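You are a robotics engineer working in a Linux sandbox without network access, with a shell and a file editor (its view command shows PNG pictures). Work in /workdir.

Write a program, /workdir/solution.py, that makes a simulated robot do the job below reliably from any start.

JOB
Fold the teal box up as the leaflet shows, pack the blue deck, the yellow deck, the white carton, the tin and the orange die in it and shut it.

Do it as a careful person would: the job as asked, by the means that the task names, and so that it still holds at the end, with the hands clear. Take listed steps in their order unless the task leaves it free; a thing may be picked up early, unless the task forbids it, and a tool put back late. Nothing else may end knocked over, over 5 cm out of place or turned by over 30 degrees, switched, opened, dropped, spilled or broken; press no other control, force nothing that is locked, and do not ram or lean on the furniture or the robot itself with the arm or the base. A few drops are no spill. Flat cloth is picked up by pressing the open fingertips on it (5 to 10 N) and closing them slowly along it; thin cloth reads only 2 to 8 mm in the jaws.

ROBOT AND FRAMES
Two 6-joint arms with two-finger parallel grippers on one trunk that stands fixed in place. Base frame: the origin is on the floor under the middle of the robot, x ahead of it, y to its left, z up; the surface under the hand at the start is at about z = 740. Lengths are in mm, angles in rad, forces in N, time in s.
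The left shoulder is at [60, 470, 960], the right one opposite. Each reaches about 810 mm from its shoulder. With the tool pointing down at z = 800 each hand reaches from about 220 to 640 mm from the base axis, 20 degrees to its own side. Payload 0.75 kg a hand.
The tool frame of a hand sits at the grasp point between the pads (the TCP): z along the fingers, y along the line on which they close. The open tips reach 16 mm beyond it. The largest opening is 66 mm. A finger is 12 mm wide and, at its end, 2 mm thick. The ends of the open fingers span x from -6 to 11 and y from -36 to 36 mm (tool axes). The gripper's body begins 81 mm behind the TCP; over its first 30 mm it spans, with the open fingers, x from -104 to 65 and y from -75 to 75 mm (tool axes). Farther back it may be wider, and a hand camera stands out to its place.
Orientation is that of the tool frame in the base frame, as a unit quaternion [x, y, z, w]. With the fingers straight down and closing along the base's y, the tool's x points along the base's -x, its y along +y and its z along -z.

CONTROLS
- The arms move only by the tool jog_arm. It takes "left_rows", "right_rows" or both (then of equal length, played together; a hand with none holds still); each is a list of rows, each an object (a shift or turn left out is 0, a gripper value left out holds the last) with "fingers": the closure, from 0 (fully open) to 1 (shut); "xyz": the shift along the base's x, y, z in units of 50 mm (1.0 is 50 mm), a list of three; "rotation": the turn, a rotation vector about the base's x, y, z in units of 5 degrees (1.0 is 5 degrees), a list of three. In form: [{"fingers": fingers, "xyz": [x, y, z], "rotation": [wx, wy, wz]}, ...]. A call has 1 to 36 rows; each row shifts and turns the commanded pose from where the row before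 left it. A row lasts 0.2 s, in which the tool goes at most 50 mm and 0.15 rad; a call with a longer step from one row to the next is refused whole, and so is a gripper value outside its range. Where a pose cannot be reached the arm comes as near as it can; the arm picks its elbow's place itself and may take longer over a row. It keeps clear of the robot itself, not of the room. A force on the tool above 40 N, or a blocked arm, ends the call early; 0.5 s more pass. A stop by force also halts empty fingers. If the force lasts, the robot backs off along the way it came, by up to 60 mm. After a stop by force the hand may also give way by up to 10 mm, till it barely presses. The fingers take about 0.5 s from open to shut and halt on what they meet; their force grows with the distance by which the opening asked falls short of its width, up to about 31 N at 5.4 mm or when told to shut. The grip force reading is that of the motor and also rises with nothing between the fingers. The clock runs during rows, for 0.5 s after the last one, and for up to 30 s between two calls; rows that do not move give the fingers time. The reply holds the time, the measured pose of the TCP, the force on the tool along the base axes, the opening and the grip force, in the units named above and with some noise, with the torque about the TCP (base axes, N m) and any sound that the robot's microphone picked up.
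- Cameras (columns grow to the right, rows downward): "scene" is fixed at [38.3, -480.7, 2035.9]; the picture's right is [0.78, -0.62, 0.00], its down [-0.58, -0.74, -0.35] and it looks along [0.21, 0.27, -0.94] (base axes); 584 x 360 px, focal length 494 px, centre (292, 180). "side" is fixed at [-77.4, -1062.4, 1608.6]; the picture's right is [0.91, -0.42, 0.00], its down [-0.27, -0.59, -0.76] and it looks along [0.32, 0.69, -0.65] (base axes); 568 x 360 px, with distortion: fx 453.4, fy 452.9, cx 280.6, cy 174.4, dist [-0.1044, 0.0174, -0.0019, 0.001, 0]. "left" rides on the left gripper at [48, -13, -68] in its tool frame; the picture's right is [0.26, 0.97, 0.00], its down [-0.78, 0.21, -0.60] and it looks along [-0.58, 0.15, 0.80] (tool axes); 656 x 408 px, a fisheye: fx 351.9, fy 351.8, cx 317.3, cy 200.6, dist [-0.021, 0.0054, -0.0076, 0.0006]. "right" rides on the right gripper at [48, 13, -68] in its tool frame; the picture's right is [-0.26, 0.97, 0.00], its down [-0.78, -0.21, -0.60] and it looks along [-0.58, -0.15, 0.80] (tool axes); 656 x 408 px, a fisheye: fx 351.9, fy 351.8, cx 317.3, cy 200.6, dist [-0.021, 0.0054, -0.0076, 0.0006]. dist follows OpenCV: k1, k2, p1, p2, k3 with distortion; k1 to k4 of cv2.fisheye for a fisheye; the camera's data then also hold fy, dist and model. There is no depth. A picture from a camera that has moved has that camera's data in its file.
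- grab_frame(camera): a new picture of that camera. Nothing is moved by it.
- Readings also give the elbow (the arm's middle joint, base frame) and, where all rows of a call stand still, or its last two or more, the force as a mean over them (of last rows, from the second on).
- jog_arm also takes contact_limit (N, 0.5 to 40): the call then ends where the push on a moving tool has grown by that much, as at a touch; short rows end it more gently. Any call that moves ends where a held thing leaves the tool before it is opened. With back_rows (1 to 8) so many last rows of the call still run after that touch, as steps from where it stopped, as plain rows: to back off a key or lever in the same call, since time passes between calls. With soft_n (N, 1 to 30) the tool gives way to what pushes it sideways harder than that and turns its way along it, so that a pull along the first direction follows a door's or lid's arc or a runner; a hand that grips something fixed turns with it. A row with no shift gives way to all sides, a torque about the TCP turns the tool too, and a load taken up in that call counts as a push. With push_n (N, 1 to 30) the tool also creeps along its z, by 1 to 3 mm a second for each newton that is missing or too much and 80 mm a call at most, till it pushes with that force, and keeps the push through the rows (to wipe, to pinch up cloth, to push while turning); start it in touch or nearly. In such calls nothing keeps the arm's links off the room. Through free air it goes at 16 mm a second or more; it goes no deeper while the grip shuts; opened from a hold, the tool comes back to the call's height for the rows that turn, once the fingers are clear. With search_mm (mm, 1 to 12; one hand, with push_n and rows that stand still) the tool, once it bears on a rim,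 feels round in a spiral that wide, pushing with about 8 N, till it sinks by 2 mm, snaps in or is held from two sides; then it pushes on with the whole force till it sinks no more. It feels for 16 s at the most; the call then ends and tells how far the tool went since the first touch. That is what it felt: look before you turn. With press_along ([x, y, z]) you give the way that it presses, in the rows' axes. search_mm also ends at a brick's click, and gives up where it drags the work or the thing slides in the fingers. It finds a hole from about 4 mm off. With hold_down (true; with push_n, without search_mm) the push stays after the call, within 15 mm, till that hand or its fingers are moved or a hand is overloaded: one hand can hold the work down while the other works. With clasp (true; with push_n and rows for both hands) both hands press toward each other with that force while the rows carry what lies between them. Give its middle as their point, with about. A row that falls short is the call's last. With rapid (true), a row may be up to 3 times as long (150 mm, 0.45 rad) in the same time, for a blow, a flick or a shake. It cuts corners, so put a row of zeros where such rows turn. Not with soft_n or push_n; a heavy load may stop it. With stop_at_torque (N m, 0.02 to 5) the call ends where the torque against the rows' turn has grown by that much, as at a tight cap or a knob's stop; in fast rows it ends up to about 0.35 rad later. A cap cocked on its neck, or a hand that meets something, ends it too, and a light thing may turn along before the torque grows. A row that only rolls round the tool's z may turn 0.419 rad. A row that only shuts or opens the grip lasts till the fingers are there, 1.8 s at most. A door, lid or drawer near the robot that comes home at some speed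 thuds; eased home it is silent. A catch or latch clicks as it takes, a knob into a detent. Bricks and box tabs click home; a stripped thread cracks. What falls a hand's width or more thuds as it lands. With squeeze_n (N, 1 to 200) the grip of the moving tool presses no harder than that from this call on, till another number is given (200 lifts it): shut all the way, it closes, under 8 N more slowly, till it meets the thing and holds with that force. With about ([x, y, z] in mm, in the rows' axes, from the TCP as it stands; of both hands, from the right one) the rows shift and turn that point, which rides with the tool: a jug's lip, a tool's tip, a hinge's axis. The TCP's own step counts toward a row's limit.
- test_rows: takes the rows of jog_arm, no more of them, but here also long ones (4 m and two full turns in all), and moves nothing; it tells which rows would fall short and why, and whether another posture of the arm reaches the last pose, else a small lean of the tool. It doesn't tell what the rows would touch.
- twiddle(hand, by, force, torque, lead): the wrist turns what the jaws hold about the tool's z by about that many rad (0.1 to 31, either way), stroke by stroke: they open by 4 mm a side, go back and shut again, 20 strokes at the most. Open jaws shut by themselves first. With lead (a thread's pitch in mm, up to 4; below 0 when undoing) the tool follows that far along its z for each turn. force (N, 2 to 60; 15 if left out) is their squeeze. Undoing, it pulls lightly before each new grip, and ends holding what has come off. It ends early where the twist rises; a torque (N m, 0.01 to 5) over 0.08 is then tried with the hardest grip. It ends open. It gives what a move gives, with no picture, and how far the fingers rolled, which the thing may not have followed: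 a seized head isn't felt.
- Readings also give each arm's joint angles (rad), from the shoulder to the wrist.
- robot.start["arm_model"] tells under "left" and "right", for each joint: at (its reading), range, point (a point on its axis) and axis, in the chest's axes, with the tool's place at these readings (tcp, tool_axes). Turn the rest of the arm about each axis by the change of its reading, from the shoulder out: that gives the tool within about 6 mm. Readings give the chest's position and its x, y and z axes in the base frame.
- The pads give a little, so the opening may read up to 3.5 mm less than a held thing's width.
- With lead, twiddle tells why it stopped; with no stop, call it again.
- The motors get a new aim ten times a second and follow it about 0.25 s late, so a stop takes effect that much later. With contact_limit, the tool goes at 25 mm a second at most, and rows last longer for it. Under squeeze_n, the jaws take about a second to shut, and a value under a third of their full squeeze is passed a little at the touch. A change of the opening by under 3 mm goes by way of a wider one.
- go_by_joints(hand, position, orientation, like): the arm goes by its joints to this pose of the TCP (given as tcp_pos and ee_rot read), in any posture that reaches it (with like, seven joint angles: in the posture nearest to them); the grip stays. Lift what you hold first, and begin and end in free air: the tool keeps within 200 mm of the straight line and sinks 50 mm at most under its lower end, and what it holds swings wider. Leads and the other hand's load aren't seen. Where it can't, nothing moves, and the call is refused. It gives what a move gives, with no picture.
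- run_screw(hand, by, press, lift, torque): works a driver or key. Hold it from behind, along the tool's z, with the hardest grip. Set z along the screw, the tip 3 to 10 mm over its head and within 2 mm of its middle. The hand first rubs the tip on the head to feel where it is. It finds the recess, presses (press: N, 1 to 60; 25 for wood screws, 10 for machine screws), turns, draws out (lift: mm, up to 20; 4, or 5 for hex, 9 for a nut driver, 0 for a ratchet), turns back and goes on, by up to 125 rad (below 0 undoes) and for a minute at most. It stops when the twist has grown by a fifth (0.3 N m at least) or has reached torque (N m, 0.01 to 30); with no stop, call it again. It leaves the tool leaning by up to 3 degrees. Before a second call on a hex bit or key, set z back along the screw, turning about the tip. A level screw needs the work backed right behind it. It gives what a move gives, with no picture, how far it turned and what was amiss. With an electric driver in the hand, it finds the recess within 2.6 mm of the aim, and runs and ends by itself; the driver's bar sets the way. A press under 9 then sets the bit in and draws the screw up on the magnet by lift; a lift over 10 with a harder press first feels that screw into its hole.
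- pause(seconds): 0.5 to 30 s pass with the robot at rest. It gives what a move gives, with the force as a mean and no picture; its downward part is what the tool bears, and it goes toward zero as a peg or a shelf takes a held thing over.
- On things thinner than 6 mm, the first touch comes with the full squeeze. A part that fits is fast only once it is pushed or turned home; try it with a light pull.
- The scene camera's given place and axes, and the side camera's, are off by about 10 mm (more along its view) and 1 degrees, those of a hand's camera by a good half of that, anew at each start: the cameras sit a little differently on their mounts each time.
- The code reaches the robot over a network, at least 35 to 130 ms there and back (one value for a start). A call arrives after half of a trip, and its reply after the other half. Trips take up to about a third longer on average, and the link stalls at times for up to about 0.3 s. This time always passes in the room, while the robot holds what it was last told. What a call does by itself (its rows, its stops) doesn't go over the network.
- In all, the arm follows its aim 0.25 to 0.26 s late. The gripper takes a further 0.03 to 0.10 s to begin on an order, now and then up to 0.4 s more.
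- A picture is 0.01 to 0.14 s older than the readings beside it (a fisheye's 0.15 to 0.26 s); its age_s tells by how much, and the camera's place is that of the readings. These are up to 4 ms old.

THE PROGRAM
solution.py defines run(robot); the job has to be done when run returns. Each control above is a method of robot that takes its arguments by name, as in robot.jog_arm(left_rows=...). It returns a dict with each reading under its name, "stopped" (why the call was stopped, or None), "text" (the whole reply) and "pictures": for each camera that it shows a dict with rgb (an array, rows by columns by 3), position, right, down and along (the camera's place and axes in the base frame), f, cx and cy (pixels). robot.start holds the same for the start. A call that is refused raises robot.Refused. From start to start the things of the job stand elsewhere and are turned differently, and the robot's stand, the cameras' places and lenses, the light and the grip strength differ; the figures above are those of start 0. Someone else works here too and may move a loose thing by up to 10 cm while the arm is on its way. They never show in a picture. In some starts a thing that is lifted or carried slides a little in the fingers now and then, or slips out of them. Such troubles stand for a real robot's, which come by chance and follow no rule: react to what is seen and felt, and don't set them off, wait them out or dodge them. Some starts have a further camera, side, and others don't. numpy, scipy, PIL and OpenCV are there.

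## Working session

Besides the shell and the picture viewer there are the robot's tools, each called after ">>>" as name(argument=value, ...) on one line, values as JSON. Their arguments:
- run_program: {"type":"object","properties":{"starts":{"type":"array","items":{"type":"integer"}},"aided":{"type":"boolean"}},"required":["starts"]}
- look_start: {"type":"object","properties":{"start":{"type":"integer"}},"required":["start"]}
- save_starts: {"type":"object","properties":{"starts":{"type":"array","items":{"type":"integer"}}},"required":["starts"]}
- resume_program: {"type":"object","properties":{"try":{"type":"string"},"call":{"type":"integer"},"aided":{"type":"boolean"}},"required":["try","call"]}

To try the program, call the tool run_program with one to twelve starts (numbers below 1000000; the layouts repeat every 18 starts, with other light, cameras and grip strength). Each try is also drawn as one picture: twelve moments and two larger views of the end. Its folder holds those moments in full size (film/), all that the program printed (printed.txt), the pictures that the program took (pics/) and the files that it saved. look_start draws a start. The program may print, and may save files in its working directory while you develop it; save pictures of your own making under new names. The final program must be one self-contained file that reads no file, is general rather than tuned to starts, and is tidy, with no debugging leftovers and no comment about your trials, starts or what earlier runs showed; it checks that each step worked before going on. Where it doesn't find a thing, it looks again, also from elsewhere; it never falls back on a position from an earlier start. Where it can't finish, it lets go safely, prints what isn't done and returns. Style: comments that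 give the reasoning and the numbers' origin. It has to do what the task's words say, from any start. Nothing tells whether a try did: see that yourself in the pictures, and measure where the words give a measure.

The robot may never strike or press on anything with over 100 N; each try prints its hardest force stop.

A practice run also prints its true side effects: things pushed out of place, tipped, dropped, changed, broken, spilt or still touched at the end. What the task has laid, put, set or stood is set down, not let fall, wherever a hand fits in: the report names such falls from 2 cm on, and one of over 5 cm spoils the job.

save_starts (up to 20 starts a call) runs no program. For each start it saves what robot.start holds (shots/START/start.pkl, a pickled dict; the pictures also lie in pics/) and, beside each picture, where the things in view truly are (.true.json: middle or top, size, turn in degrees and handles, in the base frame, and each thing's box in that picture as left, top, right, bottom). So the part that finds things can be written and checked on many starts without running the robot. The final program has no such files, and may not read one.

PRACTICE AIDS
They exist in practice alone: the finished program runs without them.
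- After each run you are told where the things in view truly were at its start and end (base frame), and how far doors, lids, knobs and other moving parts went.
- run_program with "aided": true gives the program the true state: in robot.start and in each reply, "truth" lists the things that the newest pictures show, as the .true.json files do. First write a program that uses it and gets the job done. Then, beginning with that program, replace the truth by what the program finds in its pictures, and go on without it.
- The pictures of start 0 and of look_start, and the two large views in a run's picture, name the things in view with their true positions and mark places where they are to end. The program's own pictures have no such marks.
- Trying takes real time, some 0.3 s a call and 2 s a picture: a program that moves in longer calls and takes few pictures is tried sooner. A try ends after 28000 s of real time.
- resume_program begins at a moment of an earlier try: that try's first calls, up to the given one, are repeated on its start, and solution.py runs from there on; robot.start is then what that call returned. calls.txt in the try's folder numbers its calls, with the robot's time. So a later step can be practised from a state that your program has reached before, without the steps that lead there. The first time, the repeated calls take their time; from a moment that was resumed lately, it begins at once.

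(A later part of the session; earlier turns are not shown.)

```bash
cd /workdir; cat src/a_base.py src/b_arm.py src/c_rig.py
```

```text
import re

import numpy as np
import cv2
from scipy.ndimage import gaussian_filter1d, map_coordinates
from scipy.optimize import least_squares
from scipy.spatial import cKDTree
from scipy.spatial.transform import Rotation

HANDS = ("left", "right")
TABLE = 740.0
EX, EY, EZ = np.eye(3)


class Failed(Exception):
    """A step could not be brought to its end."""


# ---------------------------------------------------------------- geometry

def vec(*a):
    return np.array(a, float)


def unit(v):
    v = np.asarray(v, float)
    return v / np.linalg.norm(v)


def exp_rot(w):
    return cv2.Rodrigues(np.asarray(w, float))[0]


def log_rot(R):
    return Rotation.from_matrix(R).as_rotvec()


def turn(axis, degrees):
    return exp_rot(unit(axis) * np.radians(degrees))


def sind(a):
    return np.sin(np.radians(a))


def cosd(a):
    return np.cos(np.radians(a))


def wrap(a, period=360.0):
    return (a + period / 2) % period - period / 2


def tool(z, y):
    """Tool axes with the fingers along z and the closing line as near to y as can be."""
    z = unit(z)
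    y = unit(np.asarray(y, float) - z * (z @ y))
    return np.column_stack([np.cross(y, z), y, z])


# ---------------------------------------------------------------- cameras

class View:
    """One picture with its lens and its place (rows of R: right, down, along)."""

    def __init__(self, name, pic):
        self.name = name
        self.rgb = pic["rgb"]
        self.pos = np.array(pic["position"], float)
        self.R = Rotation.from_matrix([pic["right"], pic["down"], pic["along"]]).as_matrix()
        self.f = vec(pic["f"], pic.get("fy", pic["f"]))
        self.c = vec(pic["cx"], pic["cy"])
        self.dist = np.array(pic.get("dist", np.zeros(5)), float)
        self.fisheye = pic.get("model") == "fisheye"
        self.opening = self.tips = self.tool = None     # of the hand that carries the camera
        self.balls = []                                 # round the arms that may be in the way

    def pixels(self, c):
        """Pixels of points given in the camera's own axes."""
        k = self.dist
        if self.fisheye:
            r = np.hypot(c[:, 0], c[:, 1]) + 1e-9
            t = np.minimum(np.arctan2(r, c[:, 2]), 1.5)
            t2 = t * t
            m = c[:, :2] * (t * (1 + t2 * (k[0] + t2 * (k[1] + t2 * (k[2] + t2 * k[3])))) / r)[:, None]
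        else:
            x, y = (c[:, :2] / np.maximum(c[:, 2:], 1.0)).T
            r2 = np.minimum(x * x + y * y, 1.5)
            s = 1 + r2 * (k[0] + r2 * (k[1] + r2 * k[4]))
            m = np.column_stack([x * s + 2 * k[2] * x * y + k[3] * (r2 + 2 * x * x),
                                 y * s + 2 * k[3] * x * y + k[2] * (r2 + 2 * y * y)])
        return m * self.f + self.c

    def project(self, points, shift=None):
        """Pixels of world points; shift = (rotation vector, offset) moves the camera."""
        d = np.atleast_2d(points) - self.pos
        if shift is not None:
            d = (d - shift[3:]) @ exp_rot(shift[:3])
        return self.pixels(d @ self.R.T)

    def move(self, shift):
        self.R = self.R @ exp_rot(shift[:3]).T
        self.pos = self.pos + shift[3:]

    def rays(self, uv):
        K = np.array([[self.f[0], 0, self.c[0]], [0, self.f[1], self.c[1]], [0, 0, 1]])
        undo = cv2.fisheye.undistortPoints if self.fisheye else cv2.undistortPoints
        m = undo(np.asarray(uv, float).reshape(-1, 1, 2), K, self.dist)[:, 0]
        return np.column_stack([m, np.ones(len(m))]) @ self.R

    def on_plane(self, uv, z):
        d = self.rays(uv)
        return self.pos + d * ((z - self.pos[2]) / d[:, 2])[:, None]


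def sample(image, uv):
    return map_coordinates(image, [uv[..., 1], uv[..., 0]], order=1, cval=np.nan)


def peak(score, steps):
    """Place (between the steps) and height of the highest score in each row."""
    rows = np.arange(len(score))
    k = score.argmax(1)
    j = np.clip(k, 1, score.shape[1] - 2)
    a, b, c = score[rows, j - 1], score[rows, j], score[rows, j + 1]
    sub = np.clip(0.5 * (a - c) / np.minimum(a - 2 * b + c, -1e-6), -0.5, 0.5)
    return steps[j] + sub * (steps[1] - steps[0]), np.where(j == k, b, 0.0), j


# ---------------------------------------------------------------- arms

TIP = vec(4.0, 0.0, 16.0)     # middle of the fingers' end edges in the tool frame
TIP_HALF = 5.3                # half the length of such an edge
OPEN = 66.0
# Per joint: the lag that friction leaves behind the command (rad), the droop for each
# metre of the wrist's lever (rad), and the stiffness (N m per rad).
PLAY = vec(5.5, 11.3, 9.0, 3.5, 3.0, 7.0) * 1e-3
DROOP = vec(0.0, -0.045, -0.05, 0.0, 0.0, 0.0)
STIFF = vec(200.0, 270.0, 270.0, 100.0, 100.0, 50.0)


class Pose:
    """Where the fingertips are to go: place, axes, opening, push (N) and mm a row."""

    def __init__(self, p, R, opening=None, push=(0, 0, 0), step=30.0):
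        self.p, self.R, self.opening = np.array(p, float), R, opening
        self.push, self.step = np.array(push, float), step

    def clears_stand(self):
        """Whether the gripper's body and the wrist keep off the robot's own stand."""
        corners = [(x, y * s, -97) for x, y in ((-104, 20), (-40, 75), (10, 75), (65, 25)) for s in (-1, 1)]
        body, wrist = self.p + np.array(corners) @ self.R.T, self.p - 216 * self.R[:, 2]
        return np.all((body[:, 0] > 186) | (body[:, 2] > 885)) and (wrist[0] > 198 or wrist[2] > 960)


class Arm:
    """One arm. Poses are those of the fingertips, and true ones as far as pictures tell."""

    def __init__(self, name, start):
        model = start["arm_model"][name]
        self.name = name
        self.joints = [i for i, (low, high) in enumerate(model["range"]) if high > low]
        chest = np.array(start["chest position"], float)
        self.zero = np.array(model["at"])[self.joints]
        self.limits = np.array(model["range"])[self.joints]
        self.points = np.array(model["point"])[self.joints] + chest
        self.axes = np.array([unit(model["axis"][i]) for i in self.joints])
        self.R0 = Rotation.from_matrix(np.array(model["tool_axes"]).T).as_matrix()
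        self.p0 = np.array(model["tcp"]) + chest + self.R0 @ TIP
        self.shoulder = self.points[1]
        self.offset = np.zeros(6)     # true joint angles less the read ones
        self.slack = np.zeros(6)      # where each joint's command stands within its play
        self.push = np.zeros(3)
        self.opening_asked = OPEN
        self.camera_at = self.camera_axes = None
        self.read(start)
        self.order = self.q - self.droop(self.q)

    def chain(self, q):
        """Place and axes of the fingertips, and each joint's place and axis."""
        R, t = np.eye(3), np.zeros(3)
        axes, points = np.empty((6, 3)), np.empty((6, 3))
        for i in range(6):
            axes[i], points[i] = R @ self.axes[i], R @ self.points[i] + t
            R = R @ exp_rot(self.axes[i] * (q[i] - self.zero[i]))
            t = points[i] - R @ self.points[i]
        return R @ self.p0 + t, R @ self.R0, points, axes

    def fk(self, q):
        """Place and axes of the fingertips, and the Jacobian (mm and rad for each rad)."""
        p, R, points, axes = self.chain(q)
        return p, R, np.vstack([np.cross(axes, p - points).T, axes.T])

    def balls(self):
        """Centres and radii of balls that hold the arm."""
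        p, R, points, _ = self.chain(self.true_q)
        hand = [((0, s * (self.opening / 2 + d / 4), -d), 9 + d / 3) for s in (1, -1) for d in (0, 10, 25, 45, 70)]
        hand += [((x, y, -112), 38) for x, y in ((-80, 0), (-40, 0), (0, 0), (45, 0), (0, 50), (0, -50))]
        links = np.linspace([points[1], points[2], p - 216 * R[:, 2]], [points[2], p - 216 * R[:, 2], p - 130 * R[:, 2]], 9)
        return [(p + R @ c, r) for c, r in hand] + [(c, 65) for c in links.reshape(-1, 3)]

    def ik(self, p, R, q):
        """Joint angles near q for a pose, or None where it is out of reach."""
        q = np.array(q, float)
        for _ in range(60):
            p1, R1, J = self.fk(q)
            e = np.r_[p - p1, 200 * log_rot(R @ R1.T)]
            if np.abs(e).max() < 0.01:
                return q
            J[3:] *= 200
            d = np.linalg.solve(J.T @ J + 9 * np.eye(6), J.T @ e)
            q += d * min(1.0, 0.4 / np.abs(d).max())
        return None

    def droop(self, q):
        p, R, J = self.fk(q)
        return DROOP * (J[2] - np.cross(J[3:].T, 216 * R[:, 2])[:, 2]) / 1000

    def read(self, reply):
        n = self.name
        self.read_R = Rotation.from_quat(reply[n + "_ee_rot"]).as_matrix()
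        self.read_tcp = np.array(reply[n + "_tcp_pos"], float)
        q = np.array(reply[n + "_joint angles"])[self.joints]
        fine = self.ik(self.read_tcp + self.read_R @ TIP, self.read_R, q)
        self.q = q if fine is None else fine
        self.opening = reply[n + "_opening"]
        self.force = np.array(reply[n + "_wrist_force"], float)
        self.grip = reply[n + "_grasp_force"]

    @property
    def step(self):
        """What the arm was last told."""
        return self.order, self.slack, self.opening_asked, self.push

    @step.setter
    def step(self, step):
        self.order, self.slack, self.opening_asked, self.push = step

    @property
    def true_q(self):
        return self.q + self.offset

    @property
    def p(self):
        return self.fk(self.true_q)[0]

    @property
    def R(self):
        return self.fk(self.true_q)[1]

    def give(self, q, push):
        """How far the command has to lie beyond q for the fingertips to push so."""
        return self.fk(q)[2][:3].T @ push / 1000 / STIFF

    def plan(self, poses, begin=None, q=None, margin=0.0):
        """Per row: the joints' command, their slack, the opening and the push."""
        if q is None:
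            q = self.true_q if begin is None else self.ik(begin.p, begin.R, self.true_q)
        if q is None:
            raise Failed(f"the {self.name} arm can't reach {begin.p.round()}")
        p, R, _ = self.fk(q)
        slack, opening, push, steps = self.slack, self.opening_asked, self.push, []
        for to in poses:
            w = log_rot(to.R @ R.T)
            wanted = opening if to.opening is None else to.opening
            # The TCP and the wrist sweep farther than the tips in a turn.
            n = int(np.ceil(max(np.linalg.norm(to.p - p) / to.step, 1,
                                np.linalg.norm(w) / min(0.11, 0.02 * to.step))))
            for s in np.arange(1, n + 1) / n:
                q1 = self.ik(p + s * (to.p - p), exp_rot(s * w) @ R, q)
                if q1 is None or not self.within(q1 - self.offset, margin):
                    raise Failed(f"the {self.name} arm can't reach {to.p.round()}")
                # A joint that reverses first has to cross its play.
                slack = np.clip(slack + 8 * (q1 - q), -PLAY, PLAY)
                q, f = q1, push + s * (to.push - push)
                order = q - self.offset - self.droop(q) + slack + self.give(q, f)
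                steps.append((order, slack, opening + s * (wanted - opening), f))
            p, R, opening, push = to.p, to.R, wanted, to.push
        return steps

    def split(self, steps):
        """The same way with no row over the robot's limits of 50 mm and 0.15 rad."""
        short, before = [], self.order
        for order, *others in steps:
            (p, R, _), (p1, R1, _) = self.fk(before), self.fk(order)
            n = int(max(np.linalg.norm(p1 - R1 @ TIP - p + R @ TIP) / 48, np.linalg.norm(log_rot(R1 @ R.T)) / 0.145)) + 1
            short += [(before + (order - before) * (k + 1) / n, *others) for k in range(n)]
            before = order
        return short

    def postures(self, pose):
        """The joint angles, with the elbow up and the wrist not flipped, that reach a pose."""
        d = pose.p - self.shoulder
        for roll in (-2.0, 0.0, 2.0):
            q = self.ik(pose.p, pose.R, np.r_[self.heading(d), 0.3, 1.4, 0.0, 1.4, roll])
            if q is not None and abs(q[3]) < 1.9:
                q[5] = wrap(q[5], 2 * np.pi)
                if self.within(q - self.offset):
                    return q
        return None

    def raised(self, q, z):
        """The posture with the tips brought up to z, or as far toward it as the arm allows."""
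        p, R, _ = self.fk(q)
        for rise in np.linspace(0, z - p[2], 7)[1:] if z > p[2] else ():
            q1 = self.ik(p + rise * EZ, R, q)
            if q1 is None or not self.within(q1 - self.offset, 0.08):
                break
            q = q1
        return q

    def heading(self, d):
        ahead = self.p0 - self.shoulder
        return self.zero[0] + self.axes[0, 2] * wrap(np.arctan2(d[1], d[0]) - np.arctan2(ahead[1], ahead[0]), 2 * np.pi)

    def reaches(self, poses, margin=0.02):
        """Whether the arm can get to the first pose and go on from there through the others."""
        q = self.postures(poses[0])
        try:
            return (q is not None and all(p.clears_stand() for p in poses)
                    and bool(self.plan([Pose(p.p, p.R, step=60) for p in poses], q=q, margin=margin)))
        except Failed:
            return False

    def within(self, q, margin=0.0):
        """Whether the elbow and the wrist are well bent, and no joint is at its end."""
        return q[2] > 0.4 + 2 * margin and q[4] > 0.17 + margin and np.all(
            (q > self.limits[:, 0] + 0.04 + margin) & (q < self.limits[:, 1] - 0.04 - margin))

    def rows(self, steps):
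        p, R, _ = self.fk(self.order)
        rows = []
        for order, _, opening, _ in steps:
            p1, R1, _ = self.fk(order)
            rows.append({"xyz": (((p1 - R1 @ TIP) - (p - R @ TIP)) / 50).tolist(),
                         "rotation": (np.degrees(log_rot(R1 @ R.T)) / 5).tolist(),
                         "fingers": float(np.clip(1 - opening / OPEN, 0, 1))})
            p, R = p1, R1
        return rows

    def halt(self):
        """After a stop the command stands where it just holds the arm."""
        self.step = self.q - self.droop(self.true_q), np.zeros(6), self.opening_asked, np.zeros(3)

    def settle(self, gain=0.8):
        """In free air the joints tell where the command must stand. Rows are steps from there."""
        self.order = self.order + gain * (self.q - self.droop(self.true_q) + self.slack + self.give(self.true_q, self.push) - self.order)


class Rig:
    """The robot: both arms and the cameras."""

    def __init__(self, robot):
        self.robot = robot
        self.arms = {h: Arm(h, robot.start) for h in HANDS}
        self.scene_shift = np.zeros(6)
        self.clicks = 0
        for h, arm in self.arms.items():
            view = View(h, robot.start["pictures"][h])
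            arm.camera_at = arm.read_R.T @ (view.pos - arm.read_tcp) - TIP
            arm.camera_axes = view.R @ arm.read_R
            calibrate_mount(arm, view)

    def call(self, name, **args):
        reply = getattr(self.robot, name)(**args)
        if "left_tcp_pos" in reply:
            for arm in self.arms.values():
                arm.read(reply)
        self.clicks += reply["text"].partition("heard:")[2].partition("\n")[0].count("click")
        return reply

    def play(self, plans, loaded=False, **options):
        """Runs planned rows (hand -> steps). Returns why the robot stopped, if it did. Card that
        leaves the fingers ends a call too; the rows then go on, unless the hand is loaded."""
        for _ in range(40):
            plans = {h: self.arms[h].split(steps) for h, steps in plans.items()}
            count = max(len(steps) for steps in plans.values())
            plans = {h: steps + steps[-1:] * (count - len(steps)) for h, steps in plans.items()}
            rows = {h + "_rows": self.arms[h].rows(steps[:36]) for h, steps in plans.items()}
            reply = self.call("jog_arm", **rows, **options)
            why = reply["stopped"] or ("fell short" if "short" in reply["text"] else None)
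            for h, steps in plans.items():
                self.arms[h].step = steps[:36][-1]
            done = 36
            if why:
                # A stop takes the push off both hands. One that held the work down has to do so again.
                holds = {h: [arm.step] for h, arm in self.arms.items() if h not in plans and arm.push.any()}
                for arm in self.arms.values():
                    arm.halt()
                if loaded or "held thing" not in why:
                    if holds:
                        self.play(holds)
                    return why
                done = min(int(re.search(r"row (\d+)", why + " row 1").group(1)), count - 1)
                plans.update({h: steps * count for h, steps in holds.items()})
            if done >= count:
                return None
            plans = {h: steps[done:] for h, steps in plans.items()}
        raise Failed("the arms are stopped again and again")

    def move(self, hand, poses, begin=None, rest=1, **options):
        steps = self.arms[hand].plan(poses, begin)
        return self.play({hand: steps + steps[-1:] * rest}, **options)

    def go(self, hand, poses, within=None):
        """A move through free air, corrected till the fingertips are so near their aim."""
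        arm = self.arms[hand]
        self.move(hand, poses)
        arm.settle()
        end = poses[-1]
        for _ in range(4 if within else 0):
            if np.linalg.norm(arm.p - end.p) < within:
                break
            # The joints' friction acts alike only when the hand comes in the same way again.
            self.move(hand, [Pose(end.p + 12 * unit(poses[-2].p - end.p), end.R, step=12), end])
            arm.settle(1.0)

    def travel(self, hand, poses, clear=75.0, within=None):
        """Goes to the first pose by way of the joints, with the tips so far over the table, and
        then on through the others."""
        arm, first = self.arms[hand], poses[0]
        a, b = arm.true_q, arm.postures(first)
        if b is None:
            raise Failed(f"the {hand} arm can't reach {first.p.round()}")
        count = int(np.abs(b - a).max() / 0.3) + 1
        way = []
        for s in np.arange(count + 1) / count:
            p, R, _ = arm.fk(arm.raised(a + s * (b - a), TABLE + clear))
            way.append(Pose(p, R, first.opening if s else None, step=45))
        self.go(hand, way + poses, within)

    def look(self, name):
        view = View(name, self.call("grab_frame", camera=name)["pictures"][name])
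        if name in HANDS:
            arm = self.arms[name]
            view.tips, view.tool, view.opening = arm.p, arm.R, arm.opening
            view.pos, view.R = arm.p + arm.R @ arm.camera_at, arm.camera_axes @ arm.R.T
        else:
            view.move(self.scene_shift)
        view.balls = [ball for hand, arm in self.arms.items() if hand != name for ball in arm.balls()]
        return view


def finger_edges(opening, side):
    """Outline of a finger's end as its camera sees it (from the tips, tool axes): a point on
    the outer edge, the two corners of the end, a point on the inner edge."""
    y = opening / 2
    return np.array([[8.0, y + 8.5, -13.0], [5.3, y, 0], [-5.2, y, 0], [-8.4, y, -15.0]]) * [1, side, 1]


def calibrate_mount(arm, view):
    """The camera sits some mm off on its mount: its place follows from the fingertips."""
    light = np.minimum(view.rgb.max(2), 110).astype(float)
    starts, ends, signs = [], [], []
    for side in (-1, 1):
        edge = finger_edges(arm.opening, side)
        for a, b in zip(edge[:-1], edge[1:]):
            for s in np.linspace(0.15, 0.85, 10):
                starts.append(a + s * (b - a))
                ends.append(starts[-1] + unit(b - a))
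                signs.append(-side)

    def seen(at):
        a, b = (view.pixels((np.array(p) - at) @ arm.camera_axes.T) for p in (starts, ends))
        d = (b - a) / np.linalg.norm(b - a, axis=1)[:, None]
        return a, np.column_stack([d[:, 1], -d[:, 0]]) * np.array(signs)[:, None]

    blurred = cv2.GaussianBlur(light, (0, 0), 2)
    best, top = None, -np.inf
    for shift in np.mgrid[-12:12.1:1, -12:12.1:1, -9:9.1:3].reshape(3, -1).T:
        uv, n = seen(arm.camera_at + shift)
        score = np.nansum(np.minimum(sample(blurred, uv + 3 * n) - sample(blurred, uv - 3 * n), 40))
        if score > top:
            best, top = arm.camera_at + shift, score
    for reach in (7, 4, 3):
        uv, n = seen(best)
        steps = np.arange(-reach, reach + 0.1, 0.5)
        profile = np.nan_to_num(sample(light, uv[:, None] + n[:, None] * steps[:, None]))
        at, height, _ = peak(gaussian_filter1d(profile, 2, axis=1, order=1), steps)
        ok, found = height > 2, uv + n * at[:, None]
        fit = least_squares(lambda x: ((seen(x)[0] - found) * n).sum(1)[ok], best, loss="cauchy")
        best = fit.x
    arm.camera_at = best
```

```bash
cd /workdir; cat src/d_box.py src/e_see.py
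```

```text
# ---------------------------------------------------------------- the box

CARD = 2.5                    # the card's thickness
MID = TABLE + CARD / 2
SIDE_X, END_Y, WALL = 96.5, 81.5, 43.0     # the floor's half sizes, and the walls' height
EAR_Y, TOP_Y, INNER_Y, LID_Y, FLAP_Y, WING_X = 78.3, 124.5, 131.5, -124.6, -277.6, 92.0


def _mirrored(half):
    return half + [(-x, y) for x, y in reversed(half)]


def _panels():
    """name -> (parent, point on the crease, its axis, outline), as the blank lies flat. The
    box's x runs across it, its y toward the wall that rolls over. A positive angle folds up."""
    panels = {
        "floor": (None, None, None, _mirrored([(SIDE_X, END_Y), (SIDE_X, -END_Y)])),
        "front": ("floor", (0, END_Y), EX, _mirrored([(97.5, TOP_Y), (97.5, END_Y)])),
        "top": ("front", (0, TOP_Y), EX, _mirrored([(93.7, INNER_Y), (93.7, TOP_Y)])),
        "inner": ("top", (0, INNER_Y), EX, _mirrored([(90.4, 171), (93.7, INNER_Y)])),
        "back": ("floor", (0, -END_Y), -EX, _mirrored([(97.5, -END_Y), (97.5, LID_Y)])),
        "lid": ("back", (0, LID_Y), -EX, _mirrored([(WING_X, LID_Y), (WING_X, FLAP_Y)])),
        "flap": ("lid", (0, FLAP_Y), -EX, _mirrored([(87.8, FLAP_Y), (76.2, -311.7)])),
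    }
    for s in (1, -1):
        def flip(outline):
            return [(s * x, y) for x, y in outline][::s]
        panels[f"side{s}"] = ("floor", (s * SIDE_X, 0), -s * EY, flip(
            [(SIDE_X, EAR_Y), (139.5, EAR_Y), (139.5, -EAR_Y), (SIDE_X, -EAR_Y)]))
        panels[f"front ear{s}"] = (f"side{s}", (0, EAR_Y), EX, flip(
            [(99.3, 132.8), (126.8, 132.8), (137.4, 113.6), (137.4, EAR_Y), (99.3, EAR_Y)]))
        panels[f"back ear{s}"] = (f"side{s}", (0, -EAR_Y), -EX, flip(
            [(99.3, -EAR_Y), (137.8, -EAR_Y), (137.8, -106.3), (128.2, -125.3), (99.3, -125.3)]))
        panels[f"wing{s}"] = ("lid", (s * WING_X, 0), -s * EY, flip(
            [(WING_X, -129), (105, -134), (118, -148.5), (128.1, -168), (128.1, -256.5), (WING_X, -269.6)]))
    return panels


PANELS = _panels()


class Box:
    """The box's place on the table and the angles of its creases (degrees)."""

    def __init__(self, x, y, yaw):
        self.x, self.y, self.yaw = x, y, yaw
        self.angle = {name: 0.0 for name in PANELS}

    @property
    def place(self):
        return vec(self.x, self.y, self.yaw)

    @property
    def R(self):
        return turn(EZ, self.yaw)

    def at(self, x, y, z=0.0):
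        """World place of a point given in the box's axes, z from the table."""
        return self.R @ vec(x, y, z) + [self.x, self.y, TABLE]

    def local(self, p):
        return (np.asarray(p) - [self.x, self.y, TABLE]) @ self.R

    def frames(self):
        """Each panel's turn and shift from the flat blank into the world."""
        out = {}
        for name, (parent, point, axis, _) in PANELS.items():
            if parent is None:
                out[name] = (self.R, vec(self.x, self.y, MID))
            else:
                R, t = out[parent]
                R1, c = R @ turn(axis, self.angle[name]), vec(*point, 0)
                out[name] = (R1, t + R @ c - R1 @ c)
        return out

    def bent(self, angles):
        other = Box(self.x, self.y, self.yaw)
        other.angle = {**self.angle, **angles}
        return other

    def moved(self, x, y, yaw):
        return Box(x, y, yaw).bent(self.angle)

    def toward(self, other, share):
        return self.moved(*(self.place + share * (other.place - self.place)))

    def off(self, other):
        """How far the walls lie from those of another box, at the most."""
        return np.hypot(self.x - other.x, self.y - other.y) + 2.2 * abs(wrap(self.yaw - other.yaw))

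    def holding(self, name, x, y, along, side, opening=0.0, step=5.0):
        """Fingers that lie along a panel, their tips at (x, y) of the flat blank."""
        R, t = self.frames()[name]
        return Pose(R @ vec(x, y, 0) + t, tool(R @ vec(*along, 0), side * R[:, 2]), opening, step=step)


# ---------------------------------------------------------------- seeing

# Two hulls round a finger, from its tip: tool x, distance from the pad, tool z.
FINGER = ([(6.5, -1, 1.5), (-6.5, -1, 1.5), (6.5, 3, 1.5), (-22, 0, -75), (14, 21, -40), (20, 0, -80), (-22, 20, -75)],
          [(x, *yz) for x in (-22, 20) for yz in ((12, -48), (31, -46), (43, -57), (50, -100), (3, -100))])


def disc(radius):
    return cv2.getStructuringElement(cv2.MORPH_ELLIPSE, (2 * radius + 1,) * 2)


def opened(mask, radius):
    return cv2.morphologyEx(mask.astype(np.uint8), cv2.MORPH_OPEN, disc(radius)) > 0


def grown(mask, radius):
    return cv2.dilate(mask.astype(np.uint8), disc(radius)) > 0


def outlines(mask):
    return cv2.findContours(mask.astype(np.uint8), cv2.RETR_EXTERNAL, cv2.CHAIN_APPROX_SIMPLE)[0]


class Sight:
    """A picture's colours. Ratios of the channels are the same in light and shadow: green is
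    log(G / R), blue is log(B / G). A colour cast shifts them by about 0.1."""

    def __init__(self, view):
        self.view = view
        smooth = cv2.GaussianBlur(view.rgb.astype(np.float32), (0, 0), 0.8)
        self.light = smooth.max(2)
        self.green, self.blue = np.moveaxis(np.diff(np.log(smooth + 8), axis=2), 2, 0)
        too_blue, too_yellow = self.blue - 0.45 * np.maximum(self.green, 0.3) - 0.08, -0.17 - self.blue
        self.tealness = self.green - 2 * np.maximum(np.maximum(too_blue, too_yellow), 0)
        robot = np.zeros(self.light.shape, np.uint8)
        for side in (-1, 1) if view.tips is not None else ():
            for hull in FINGER:
                corners = (np.array(hull) + [0, view.opening / 2, 0]) * [1, side, 1] @ view.tool.T + view.tips
                points = np.linspace(corners[:, None], corners[None], 8).reshape(-1, 3)
                cv2.fillConvexPoly(robot, cv2.convexHull(view.project(points).astype(np.int32)), 1)
        arms = np.zeros_like(robot)
        for centre, radius in view.balls:
            d = centre - view.pos
            if unit(d) @ view.R[2] > 0.2:
                cv2.circle(arms, view.project(centre)[0].astype(int).tolist(), int(1.15 * view.f[0] * radius / np.linalg.norm(d)), 1, -1)
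        # The arms are grey: what is coloured shows between their parts.
        grey = (np.abs(self.green) < 0.3) & (np.abs(self.blue - 0.08) < 0.25)
        self.hidden = (robot > 0) | (arms > 0) & grown(opened(grey, 1), 3)
        self.teal = (self.tealness > 0.33) & ~self.hidden
        # The things' paler colours are told apart against the table's wood, which takes out the cast.
        table = wooden(self) & ~self.hidden
        if table.mean() > 0.02:
            self.green = self.green - np.median(self.green[table]) - 0.15
            self.blue = self.blue - np.median(self.blue[table]) - 0.30

    def at(self, mask, uv, outside=False):
        u, v = np.round(np.moveaxis(uv, -1, 0)).astype(int)
        inside = (u > 1) & (v > 1) & (u < mask.shape[1] - 2) & (v < mask.shape[0] - 2)
        return np.where(inside, mask[v * inside, u * inside], outside)

    def edges(self, level, strength):
        """Where the level drops most steeply, and in which direction."""
        du, dv = (cv2.Sobel(cv2.GaussianBlur(level, (0, 0), 0.7), cv2.CV_32F, *d) / 8 for d in ((1, 0), (0, 1)))
        ridge = cv2.Canny(*((d * 100 / strength).astype(np.int16) for d in (du, dv)), 60, 100, L2gradient=True)
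        v, u = np.nonzero((ridge > 0) & ~self.hidden)
        slope = np.hypot(du, dv)
        normals = -np.column_stack([du[v, u], dv[v, u]]) / slope[v, u, None]
        uv, steps = np.column_stack([u, v]), vec(-1, 0, 1)
        at = peak(np.nan_to_num(sample(slope, uv[:, None] + normals[:, None] * steps[:, None])), steps)[0]
        return uv + normals * at[:, None], normals


class Outline:
    """Points along the panels' edges, and the means to tell which of them a camera sees."""

    def __init__(self):
        self.names = list(PANELS)
        shapes = [np.array(p[3], float) for p in PANELS.values()]
        self.sides, rows = [], []
        for k, shape in enumerate(shapes):
            d = np.roll(shape, -1, 0) - shape
            normals = np.column_stack([-d[:, 1], d[:, 0]]) / np.linalg.norm(d, axis=1)[:, None]
            self.sides.append((normals.T, (normals * shape).sum(1)))
            for corner, side, n in zip(shape, d, normals):
                count = max(round(np.linalg.norm(side) / 5), 1)
                for p in corner + side * (np.arange(count)[:, None] + 0.5) / count:
                    crease = any(j != k and cv2.pointPolygonTest(other.astype(np.float32), tuple(p + 0.3 * n), False) > 0
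                                 and (PANELS[self.names[j]][0] == self.names[k] or PANELS[self.names[k]][0] == self.names[j])
                                 for j, other in enumerate(shapes))
                    tab = 4.3 * (abs(p[1] - 171) < 0.1 and 37 < abs(p[0]) < 69)
                    rows.append([k, p[0], p[1] + tab, 0, *n, 0, 0, 0, CARD / 2, not crease, np.linalg.norm(side) / count])
        for s in (1, -1):
            # A slot in the floor shows as a strip that is not teal, just as a cut edge does.
            rows += [[0, s * x, 76, CARD / 2, 0, 1, 0, 0, 2.2, 0, 2, 5] for x in range(38, 69, 5)]
            rows.append([0, s * 53.2, 76, CARD / 2, 1, 0, 0, 18.2, 0, 0, 2, 4])
        rows = np.array(rows)
        self.owner, self.points, self.normals = rows[:, 0].astype(int), rows[:, 1:4], rows[:, 4:7]
        self.widths, self.cut, self.slot, self.length = rows[:, 7:10], rows[:, 10] > 0, rows[:, 10] > 1, rows[:, 11]
        self.moves = np.eye(len(shapes), dtype=bool)     # [panel, crease that carries it]
        for k, name in enumerate(self.names[1:], 1):
            self.moves[k] |= self.moves[self.names.index(PANELS[name][0])]

    def depth(self, frames, eye, points):
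        """How far beyond each point the ray from the eye first meets card (below 0: before it)."""
        nearest = np.full(len(points), np.inf)
        for (R, t), (normals, offsets) in zip(frames, self.sides):
            start, d = (eye - t) @ R, (points - eye) @ R
            s = -start[2] / (d[:, 2] + 1e-12)
            hit = (s > 0) & np.all((start[:2] + s[:, None] * d[:, :2]) @ normals < offsets, axis=1)
            nearest = np.where(hit, np.minimum(nearest, s), nearest)
        return (nearest - 1) * np.linalg.norm(points - eye, axis=1)

    def borders(self, frames, eye):
        """Where teal is to end as seen from the eye: at the box's silhouette, and on both sides of
        the brown cut edges. Gives the places, the way out of the teal, the panels and lengths."""
        R, t = (np.array(a)[self.owner] for a in zip(*frames))
        p, n, width = (np.einsum("nij,nj->ni", R, a) for a in (self.points, self.normals, self.widths))
        p = p + t
        distance = np.linalg.norm(p - eye, axis=1)
        across = np.cross(np.cross(n, R[:, :, 2]), (p - eye) / distance[:, None])
        slant = np.linalg.norm(across, axis=1)
        across /= slant[:, None] + 1e-9
        half = np.where(self.cut, np.abs((across * width).sum(1)), CARD / 2)[:, None]
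        brown = self.cut & (self.slot | (((eye - p) * n).sum(1) > 0)) & (half[:, 0] > distance / 600)
        free, one, other = self.depth(frames, eye, np.vstack([p, p + (half + 2.5) * across, p - (half + 2.5) * across])).reshape(3, -1)
        parts = []
        for s, this, that in ((1, one, other), (-1, other, one)):
            ok = (free > -4) & (this < np.inf) & (brown | (that == np.inf)) & (slant > 0.2)
            parts.append(((p + s * np.where(brown, 1, -1)[:, None] * half * across)[ok], -s * across[ok],
                          self.owner[ok], (self.length * slant / distance)[ok]))
        return [np.concatenate(a) for a in zip(*parts)]


OUTLINE = Outline()
CREASES = OUTLINE.names[1:]


class BoxFit:
    """Lays the box's model over the teal borders of a picture. The unknowns are x, y and yaw, the
    hand's error in height and lean, and the creases' angles (mm and degrees)."""

    def __init__(self, sight, box, spread):
        self.sight, self.view, self.spread = sight, sight.view, spread
        self.guess = np.r_[box.x, box.y, box.yaw, 0, 0, 0, [box.angle[n] for n in CREASES]]
        self.pivot = box.at(0, 0) if self.view.tips is None else self.view.tips
        uv, normals = sight.edges(np.clip(sight.tealness, -0.1, 0.6), 0.05)
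        ok = sight.at(sight.teal, uv - 2.5 * normals) & (sight.at(sight.tealness, uv + 1.5 * normals) < 0.38)
        self.uv, self.normals = uv[ok], normals[ok]
        self.trees = {}

    @staticmethod
    def box(x):
        return Box(*x[:3]).bent(dict(zip(CREASES, x[6:])))

    def borders(self, x):
        """The model's borders that are in view: their pixels, their normals in the picture, their
        lengths in pixels, their panels, and how far each unknown moves them along the normal."""
        frames, lean = list(self.box(x).frames().values()), exp_rot(np.radians([x[4], x[5], 0]))
        p, out, owner, length = OUTLINE.borders(frames, (self.view.pos - self.pivot) @ lean + self.pivot - x[3] * EZ)
        q = (p + x[3] * EZ - self.pivot) @ lean.T + self.pivot
        uv = self.view.project(q)
        ok = ~self.sight.at(self.sight.hidden, uv, True)
        p, q, uv, out, owner, length = (a[ok] for a in (p, q, uv, out, owner, length))
        lens = np.stack([self.view.project(q + e) - uv for e in lean.T], 2)
        normals = np.einsum("nij,nj->ni", lens, out)
        normals /= np.linalg.norm(normals, axis=1)[:, None] + 1e-9
        pull = np.einsum("ni,nij->nj", normals, lens)
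        J = np.zeros((len(p), len(x)))
        J[:, [0, 1, 3]] = pull
        J[:, 2] = np.radians(np.cross(p - [x[0], x[1], 0], pull)[:, 2])
        J[:, 4:6] = np.radians(np.cross(p - self.pivot, pull)[:, :2])
        for j, name in enumerate(CREASES, 1):
            (R, t), (_, point, axis, _) = frames[j], PANELS[name]
            J[:, 5 + j] = np.radians(np.cross(p - R @ vec(*point, 0) - t, pull) @ (R @ axis)) * OUTLINE.moves[owner, j]
        return uv, normals, length * self.view.f[0], owner, J

    def match(self, uv, normals, reach):
        """How far each border lies beyond the picture's nearest one that faces the same way."""
        if reach not in self.trees:
            self.trees[reach] = cKDTree(np.hstack([self.uv, 1.6 * reach * self.normals]))
        far, k = self.trees[reach].query(np.hstack([uv, 1.6 * reach * normals]))
        return ((uv - self.uv[k]) * normals).sum(1), far < 1.3 * reach

    def settle(self, x, reaches):
        for reach in reaches:
            uv, normals, length, _, J = self.borders(x)
            error, near = self.match(uv, normals, reach)
            # Neighbouring points err alike, so each 40 px of border count as one measurement.
            weight = near * length / 40 / ((0.25 * reach) ** 2 + error ** 2)
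            self.information = J.T @ (J * weight[:, None]) + np.diag(self.spread ** -2.0)
            x = x - np.linalg.solve(self.information, J.T @ (weight * error) + (x - self.guess) / self.spread ** 2)
        return x

    def score(self, x):
        """The picture's borders that the model explains, less the model's that the picture lacks
        (both in pixels), less a fine for unlikely values."""
        uv, normals, length, _, _ = self.borders(x)
        if not len(uv):
            return -np.inf
        error, near = self.match(uv, normals, 5)
        far, k = cKDTree(np.hstack([uv, 20 * normals])).query(np.hstack([self.uv, 20 * self.normals]))
        off = ((self.uv - uv[k]) * normals[k]).sum(1)
        explained = (far < length[k] / 2 + 9) / (1 + (off / 2) ** 4)
        return explained.sum() - 0.5 * length @ (1 - near / (1 + (error / 3) ** 4)) - 6 * np.sum(((x - self.guess) / self.spread) ** 2)

    @property
    def good(self):
        return self.share > 0.6 and self.found > 300

    def solve(self, hints=()):
        self.x, self.doubt, self.share, self.found, self.worth = self.guess, self.spread, 0.0, 0.0, -np.inf
        if len(self.uv) < 100:
            return self
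        coarse, fine = (40, 28, 20, 14, 10, 7, 5), (14, 10, 7, 5, 5)
        scatter = np.random.default_rng(0).normal(size=(int(min(self.spread[0], 20)), len(self.guess)))
        starts = [self.guess, *(self.guess + scatter * self.spread * (np.arange(len(self.guess)) < 3))]
        starts += [np.r_[hint, self.guess[3:]] for hint in hints]
        x = max([self.settle(self.guess, fine)] + [self.settle(s, coarse) for s in starts], key=self.score)
        for k in 6 + np.argsort(-self.spread[6:])[:np.sum(self.spread[6:] > 5)]:
            angles = self.guess[k] + np.arange(-2.5 * self.spread[k], 2.5 * self.spread[k] + 1, 9)
            # A wrong angle may have drawn the whole box aside, so each is tried from the guess too.
            tries = [self.settle(np.r_[base[:k], a, base[k + 1:]], (20, *fine))
                     for a in angles if -5 < a < 150 for base in (x, self.guess)]
            x = max([x] + tries, key=self.score)
        self.x = self.settle(x, (5, 4, 3, 3))
        self.doubt = np.sqrt(np.diag(np.linalg.inv(self.information)))
        uv, normals, length, _, _ = self.borders(self.x)
        error, near = self.match(uv, normals, 5)
        self.found = length @ (near & (np.abs(error) < 3))
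        self.share, self.worth = self.found / (length.sum() + 1e-9), self.score(self.x)
        return self


class Sighting:
    """What a fit to the flat blank tells about the arm that took the picture."""

    def __init__(self, arm, fit):
        self.arm, self.q, self.fit = arm, arm.q.copy(), fit
        # The joints' play leaves about 2 mm and a third of a degree that no offset explains.
        spread = np.linalg.inv(fit.information)[:6, :6] + np.diag(vec(2, 2, 0.35, 2, 0.35, 0.35) ** 2)
        self.weights = np.linalg.inv(np.linalg.cholesky(spread))

    def errors(self, offset, place):
        """The fit that these joint offsets and this place of the blank would give, less the real one."""
        view, (p, R, _) = self.fit.view, self.arm.fk(self.q + offset)
        wrong = view.tool @ R.T
        lean = np.cross(EZ, wrong[:, 2])
        level = exp_rot(-lean) @ wrong
        x, y, z = level @ (vec(*place[:2], TABLE) - p) + view.tips
        yaw = place[2] + np.degrees(np.arctan2(level[1, 0], level[0, 0]))
        return self.weights @ (np.r_[x, y, yaw, z - TABLE, np.degrees(lean[:2])] - self.fit.x[:6])


def calibrate_joints(arms, sightings, place):
    """Sets the joints' offsets so that all pictures show one blank, flat on the table. Gives the
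    blank's place and the worst error that is left (in standard deviations)."""
    def errors(x):
        offsets = dict(zip(arms, x[3:].reshape(2, 6)))
        return np.concatenate([s.errors(offsets[s.arm], x[:3]) for s in sightings] + [x[3:] / 0.04, (x[:3] - place) / 100])
    fit = least_squares(errors, np.concatenate([place] + [arm.offset for arm in arms]), loss="soft_l1", x_scale="jac")
    for arm, offset in zip(arms, fit.x[3:].reshape(2, 6)):
        arm.offset = offset
    return fit.x[:3], np.abs(fit.fun).max()


class Plan:
    """A picture drawn onto a level plane, in square cells."""

    def __init__(self, sight, low, high, cell, z=TABLE):
        self.sight, self.low, self.cell, self.z = sight, vec(*low), cell, z
        self.places = np.moveaxis(np.mgrid[low[0]:high[0]:cell, low[1]:high[1]:cell], 0, 2)
        points = np.insert(self.places.astype(float), 2, z, axis=2)
        self.uv = sight.view.project(points.reshape(-1, 3)).reshape(self.places.shape)
        self.known = ~sight.at(sight.hidden, self.uv, True)

    def of(self, image):
        return (self.sight.at(image, self.uv) * self.known).astype(np.float32)

    def stencil(self, shapes, centre, size):
        """The cells that these convex shapes cover as the camera sees them."""
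        eye, mask = self.sight.view.pos, np.zeros((2 * size + 1,) * 2, np.uint8)
        for corners in shapes:
            flat = eye + (corners - eye) * ((self.z - eye[2]) / np.minimum(corners[:, 2:] - eye[2], -20))
            cells = (flat[:, :2] - centre) / self.cell + size
            cv2.fillConvexPoly(mask, cv2.convexHull((16 * cells[:, ::-1]).astype(np.int32)), 1, shift=4)
        return mask

    def search(self, evidence, centre, radius, shapes, yaws, band, reach=np.inf):
        """The place and yaw at which shapes(yaw), drawn about the centre, cover the most evidence
        and have the least in a band round them. Also gives the share of the best that could be."""
        size, best = int((radius + band) / self.cell), (-np.inf,)
        padded, afar = np.pad(evidence, size), np.linalg.norm(self.places - centre, axis=2) > reach
        for yaw in yaws:
            inside = self.stencil(shapes(yaw), centre, size)
            weights = 1.7 * inside.astype(np.float32) - 0.7 * grown(inside, int(band / self.cell))
            scores = cv2.matchTemplate(padded, weights.astype(np.float32), cv2.TM_CCORR) - 1e6 * afar
            cell = np.unravel_index(scores.argmax(), scores.shape)
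            best = max(best, (scores.max(), scores.max() / np.abs(weights).sum(), *self.places[cell], yaw))
        return vec(*best[2:]), best[1]


WORKSPACE = (150, -720), (760, 560)
BOARD = 9.0     # its thickness


def search_box(sight, box, yaws, area=WORKSPACE):
    """Where the box with its present folds best covers what is teal."""
    plan = Plan(sight, *area, 4)

    def shapes(yaw):
        frames = Box(box.x, box.y, yaw).bent(box.angle).frames()
        return [np.pad(PANELS[name][3], ((0, 0), (0, 1))) @ R.T + t for name, (R, t) in frames.items()]
    return plan.search(plan.of(2.0 * sight.teal - 1), vec(box.x, box.y), 340, shapes, yaws, 20)


def block(centre, size, yaw, foot):
    """The corners of an upright block."""
    corners = np.mgrid[-0.5:1, -0.5:1, 0:2].reshape(3, -1).T * size
    return corners @ turn(EZ, yaw).T + vec(*centre, foot)


def maroon(sight):
    return (sight.green < -0.22) & (sight.green > -0.58) & (sight.blue - 0.6 * sight.green > 0.03)


def wooden(sight):
    return (sight.green < -0.05) & (sight.green > -0.38) & (sight.blue < -0.14) & (sight.blue > -0.52)


def find_board(sight):
    """The corners of the board: the largest maroon patch, and its bare rim of 4 mm."""
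    plan = Plan(sight, *WORKSPACE, 2, TABLE + BOARD)
    patches = outlines(opened(plan.of(maroon(sight)), 3))
    if not patches:
        raise Failed("the board can't be seen")
    centre, size, yaw = cv2.minAreaRect(max(patches, key=cv2.contourArea))
    return (plan.low + plan.cell * cv2.boxPoints((centre, np.add(size, 4), yaw))[:, ::-1]).astype(np.float32)


def table_edge(sight):
    """The x at which, seen from the robot, the grey floor gives way to the wood."""
    plan = Plan(sight, (150, -480), (360, 300), 4)
    wood = plan.of((sight.blue < -0.14) | sight.teal | maroon(sight)).sum(1) / (plan.known.sum(1) + 1)
    return 150 + 4 * np.argmin(np.cumsum(wood - 0.5))


def search_thing(sight, thing, foot, reach, table_edge):
    """Where within reach of a foot point a thing's shape fits its colour best, with bare board,
    table or card round it. Gives x, y and yaw, and the share of the best score that could be."""
    owns, bare = thing.colour(sight.green, sight.blue), maroon(sight) | wooden(sight) | sight.teal
    yaws = [thing.yaw] if thing.round else np.arange(0, thing.period, 10)
    # The shape as seen depends on the place, so the search is done over, more and more finely.
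    for reach, cell, turns in ((reach, 2.0, (-8, -4, 0, 4, 8)), (15, 1.0, (-2, -1, 0, 1, 2)), (4, 0.8, ())):
        plan = Plan(sight, foot[:2] - reach - 120, foot[:2] + reach + 120, cell, foot[2] + thing.size[2])
        evidence = -plan.of(bare)
        # Filling each patch covers the print on it. Larger patches are the tubs or the leaflet.
        on_table = plan.places[..., 0] > table_edge + 20
        for patch in (patch for own in owns for patch in outlines(opened(plan.of(own) * on_table, 1))):
            if cell * max(cv2.minAreaRect(patch)[1]) < np.linalg.norm(thing.size) + 25:
                cv2.fillConvexPoly(evidence, cv2.convexHull(patch), 1.0)
        place, share = plan.search(evidence, foot[:2], 70, lambda yaw: [thing.corners(foot, yaw)], yaws, 6, reach)
        foot, yaws = np.r_[place[:2], foot[2]], yaws if thing.round else place[2] + np.array(turns)
    return place, share
```

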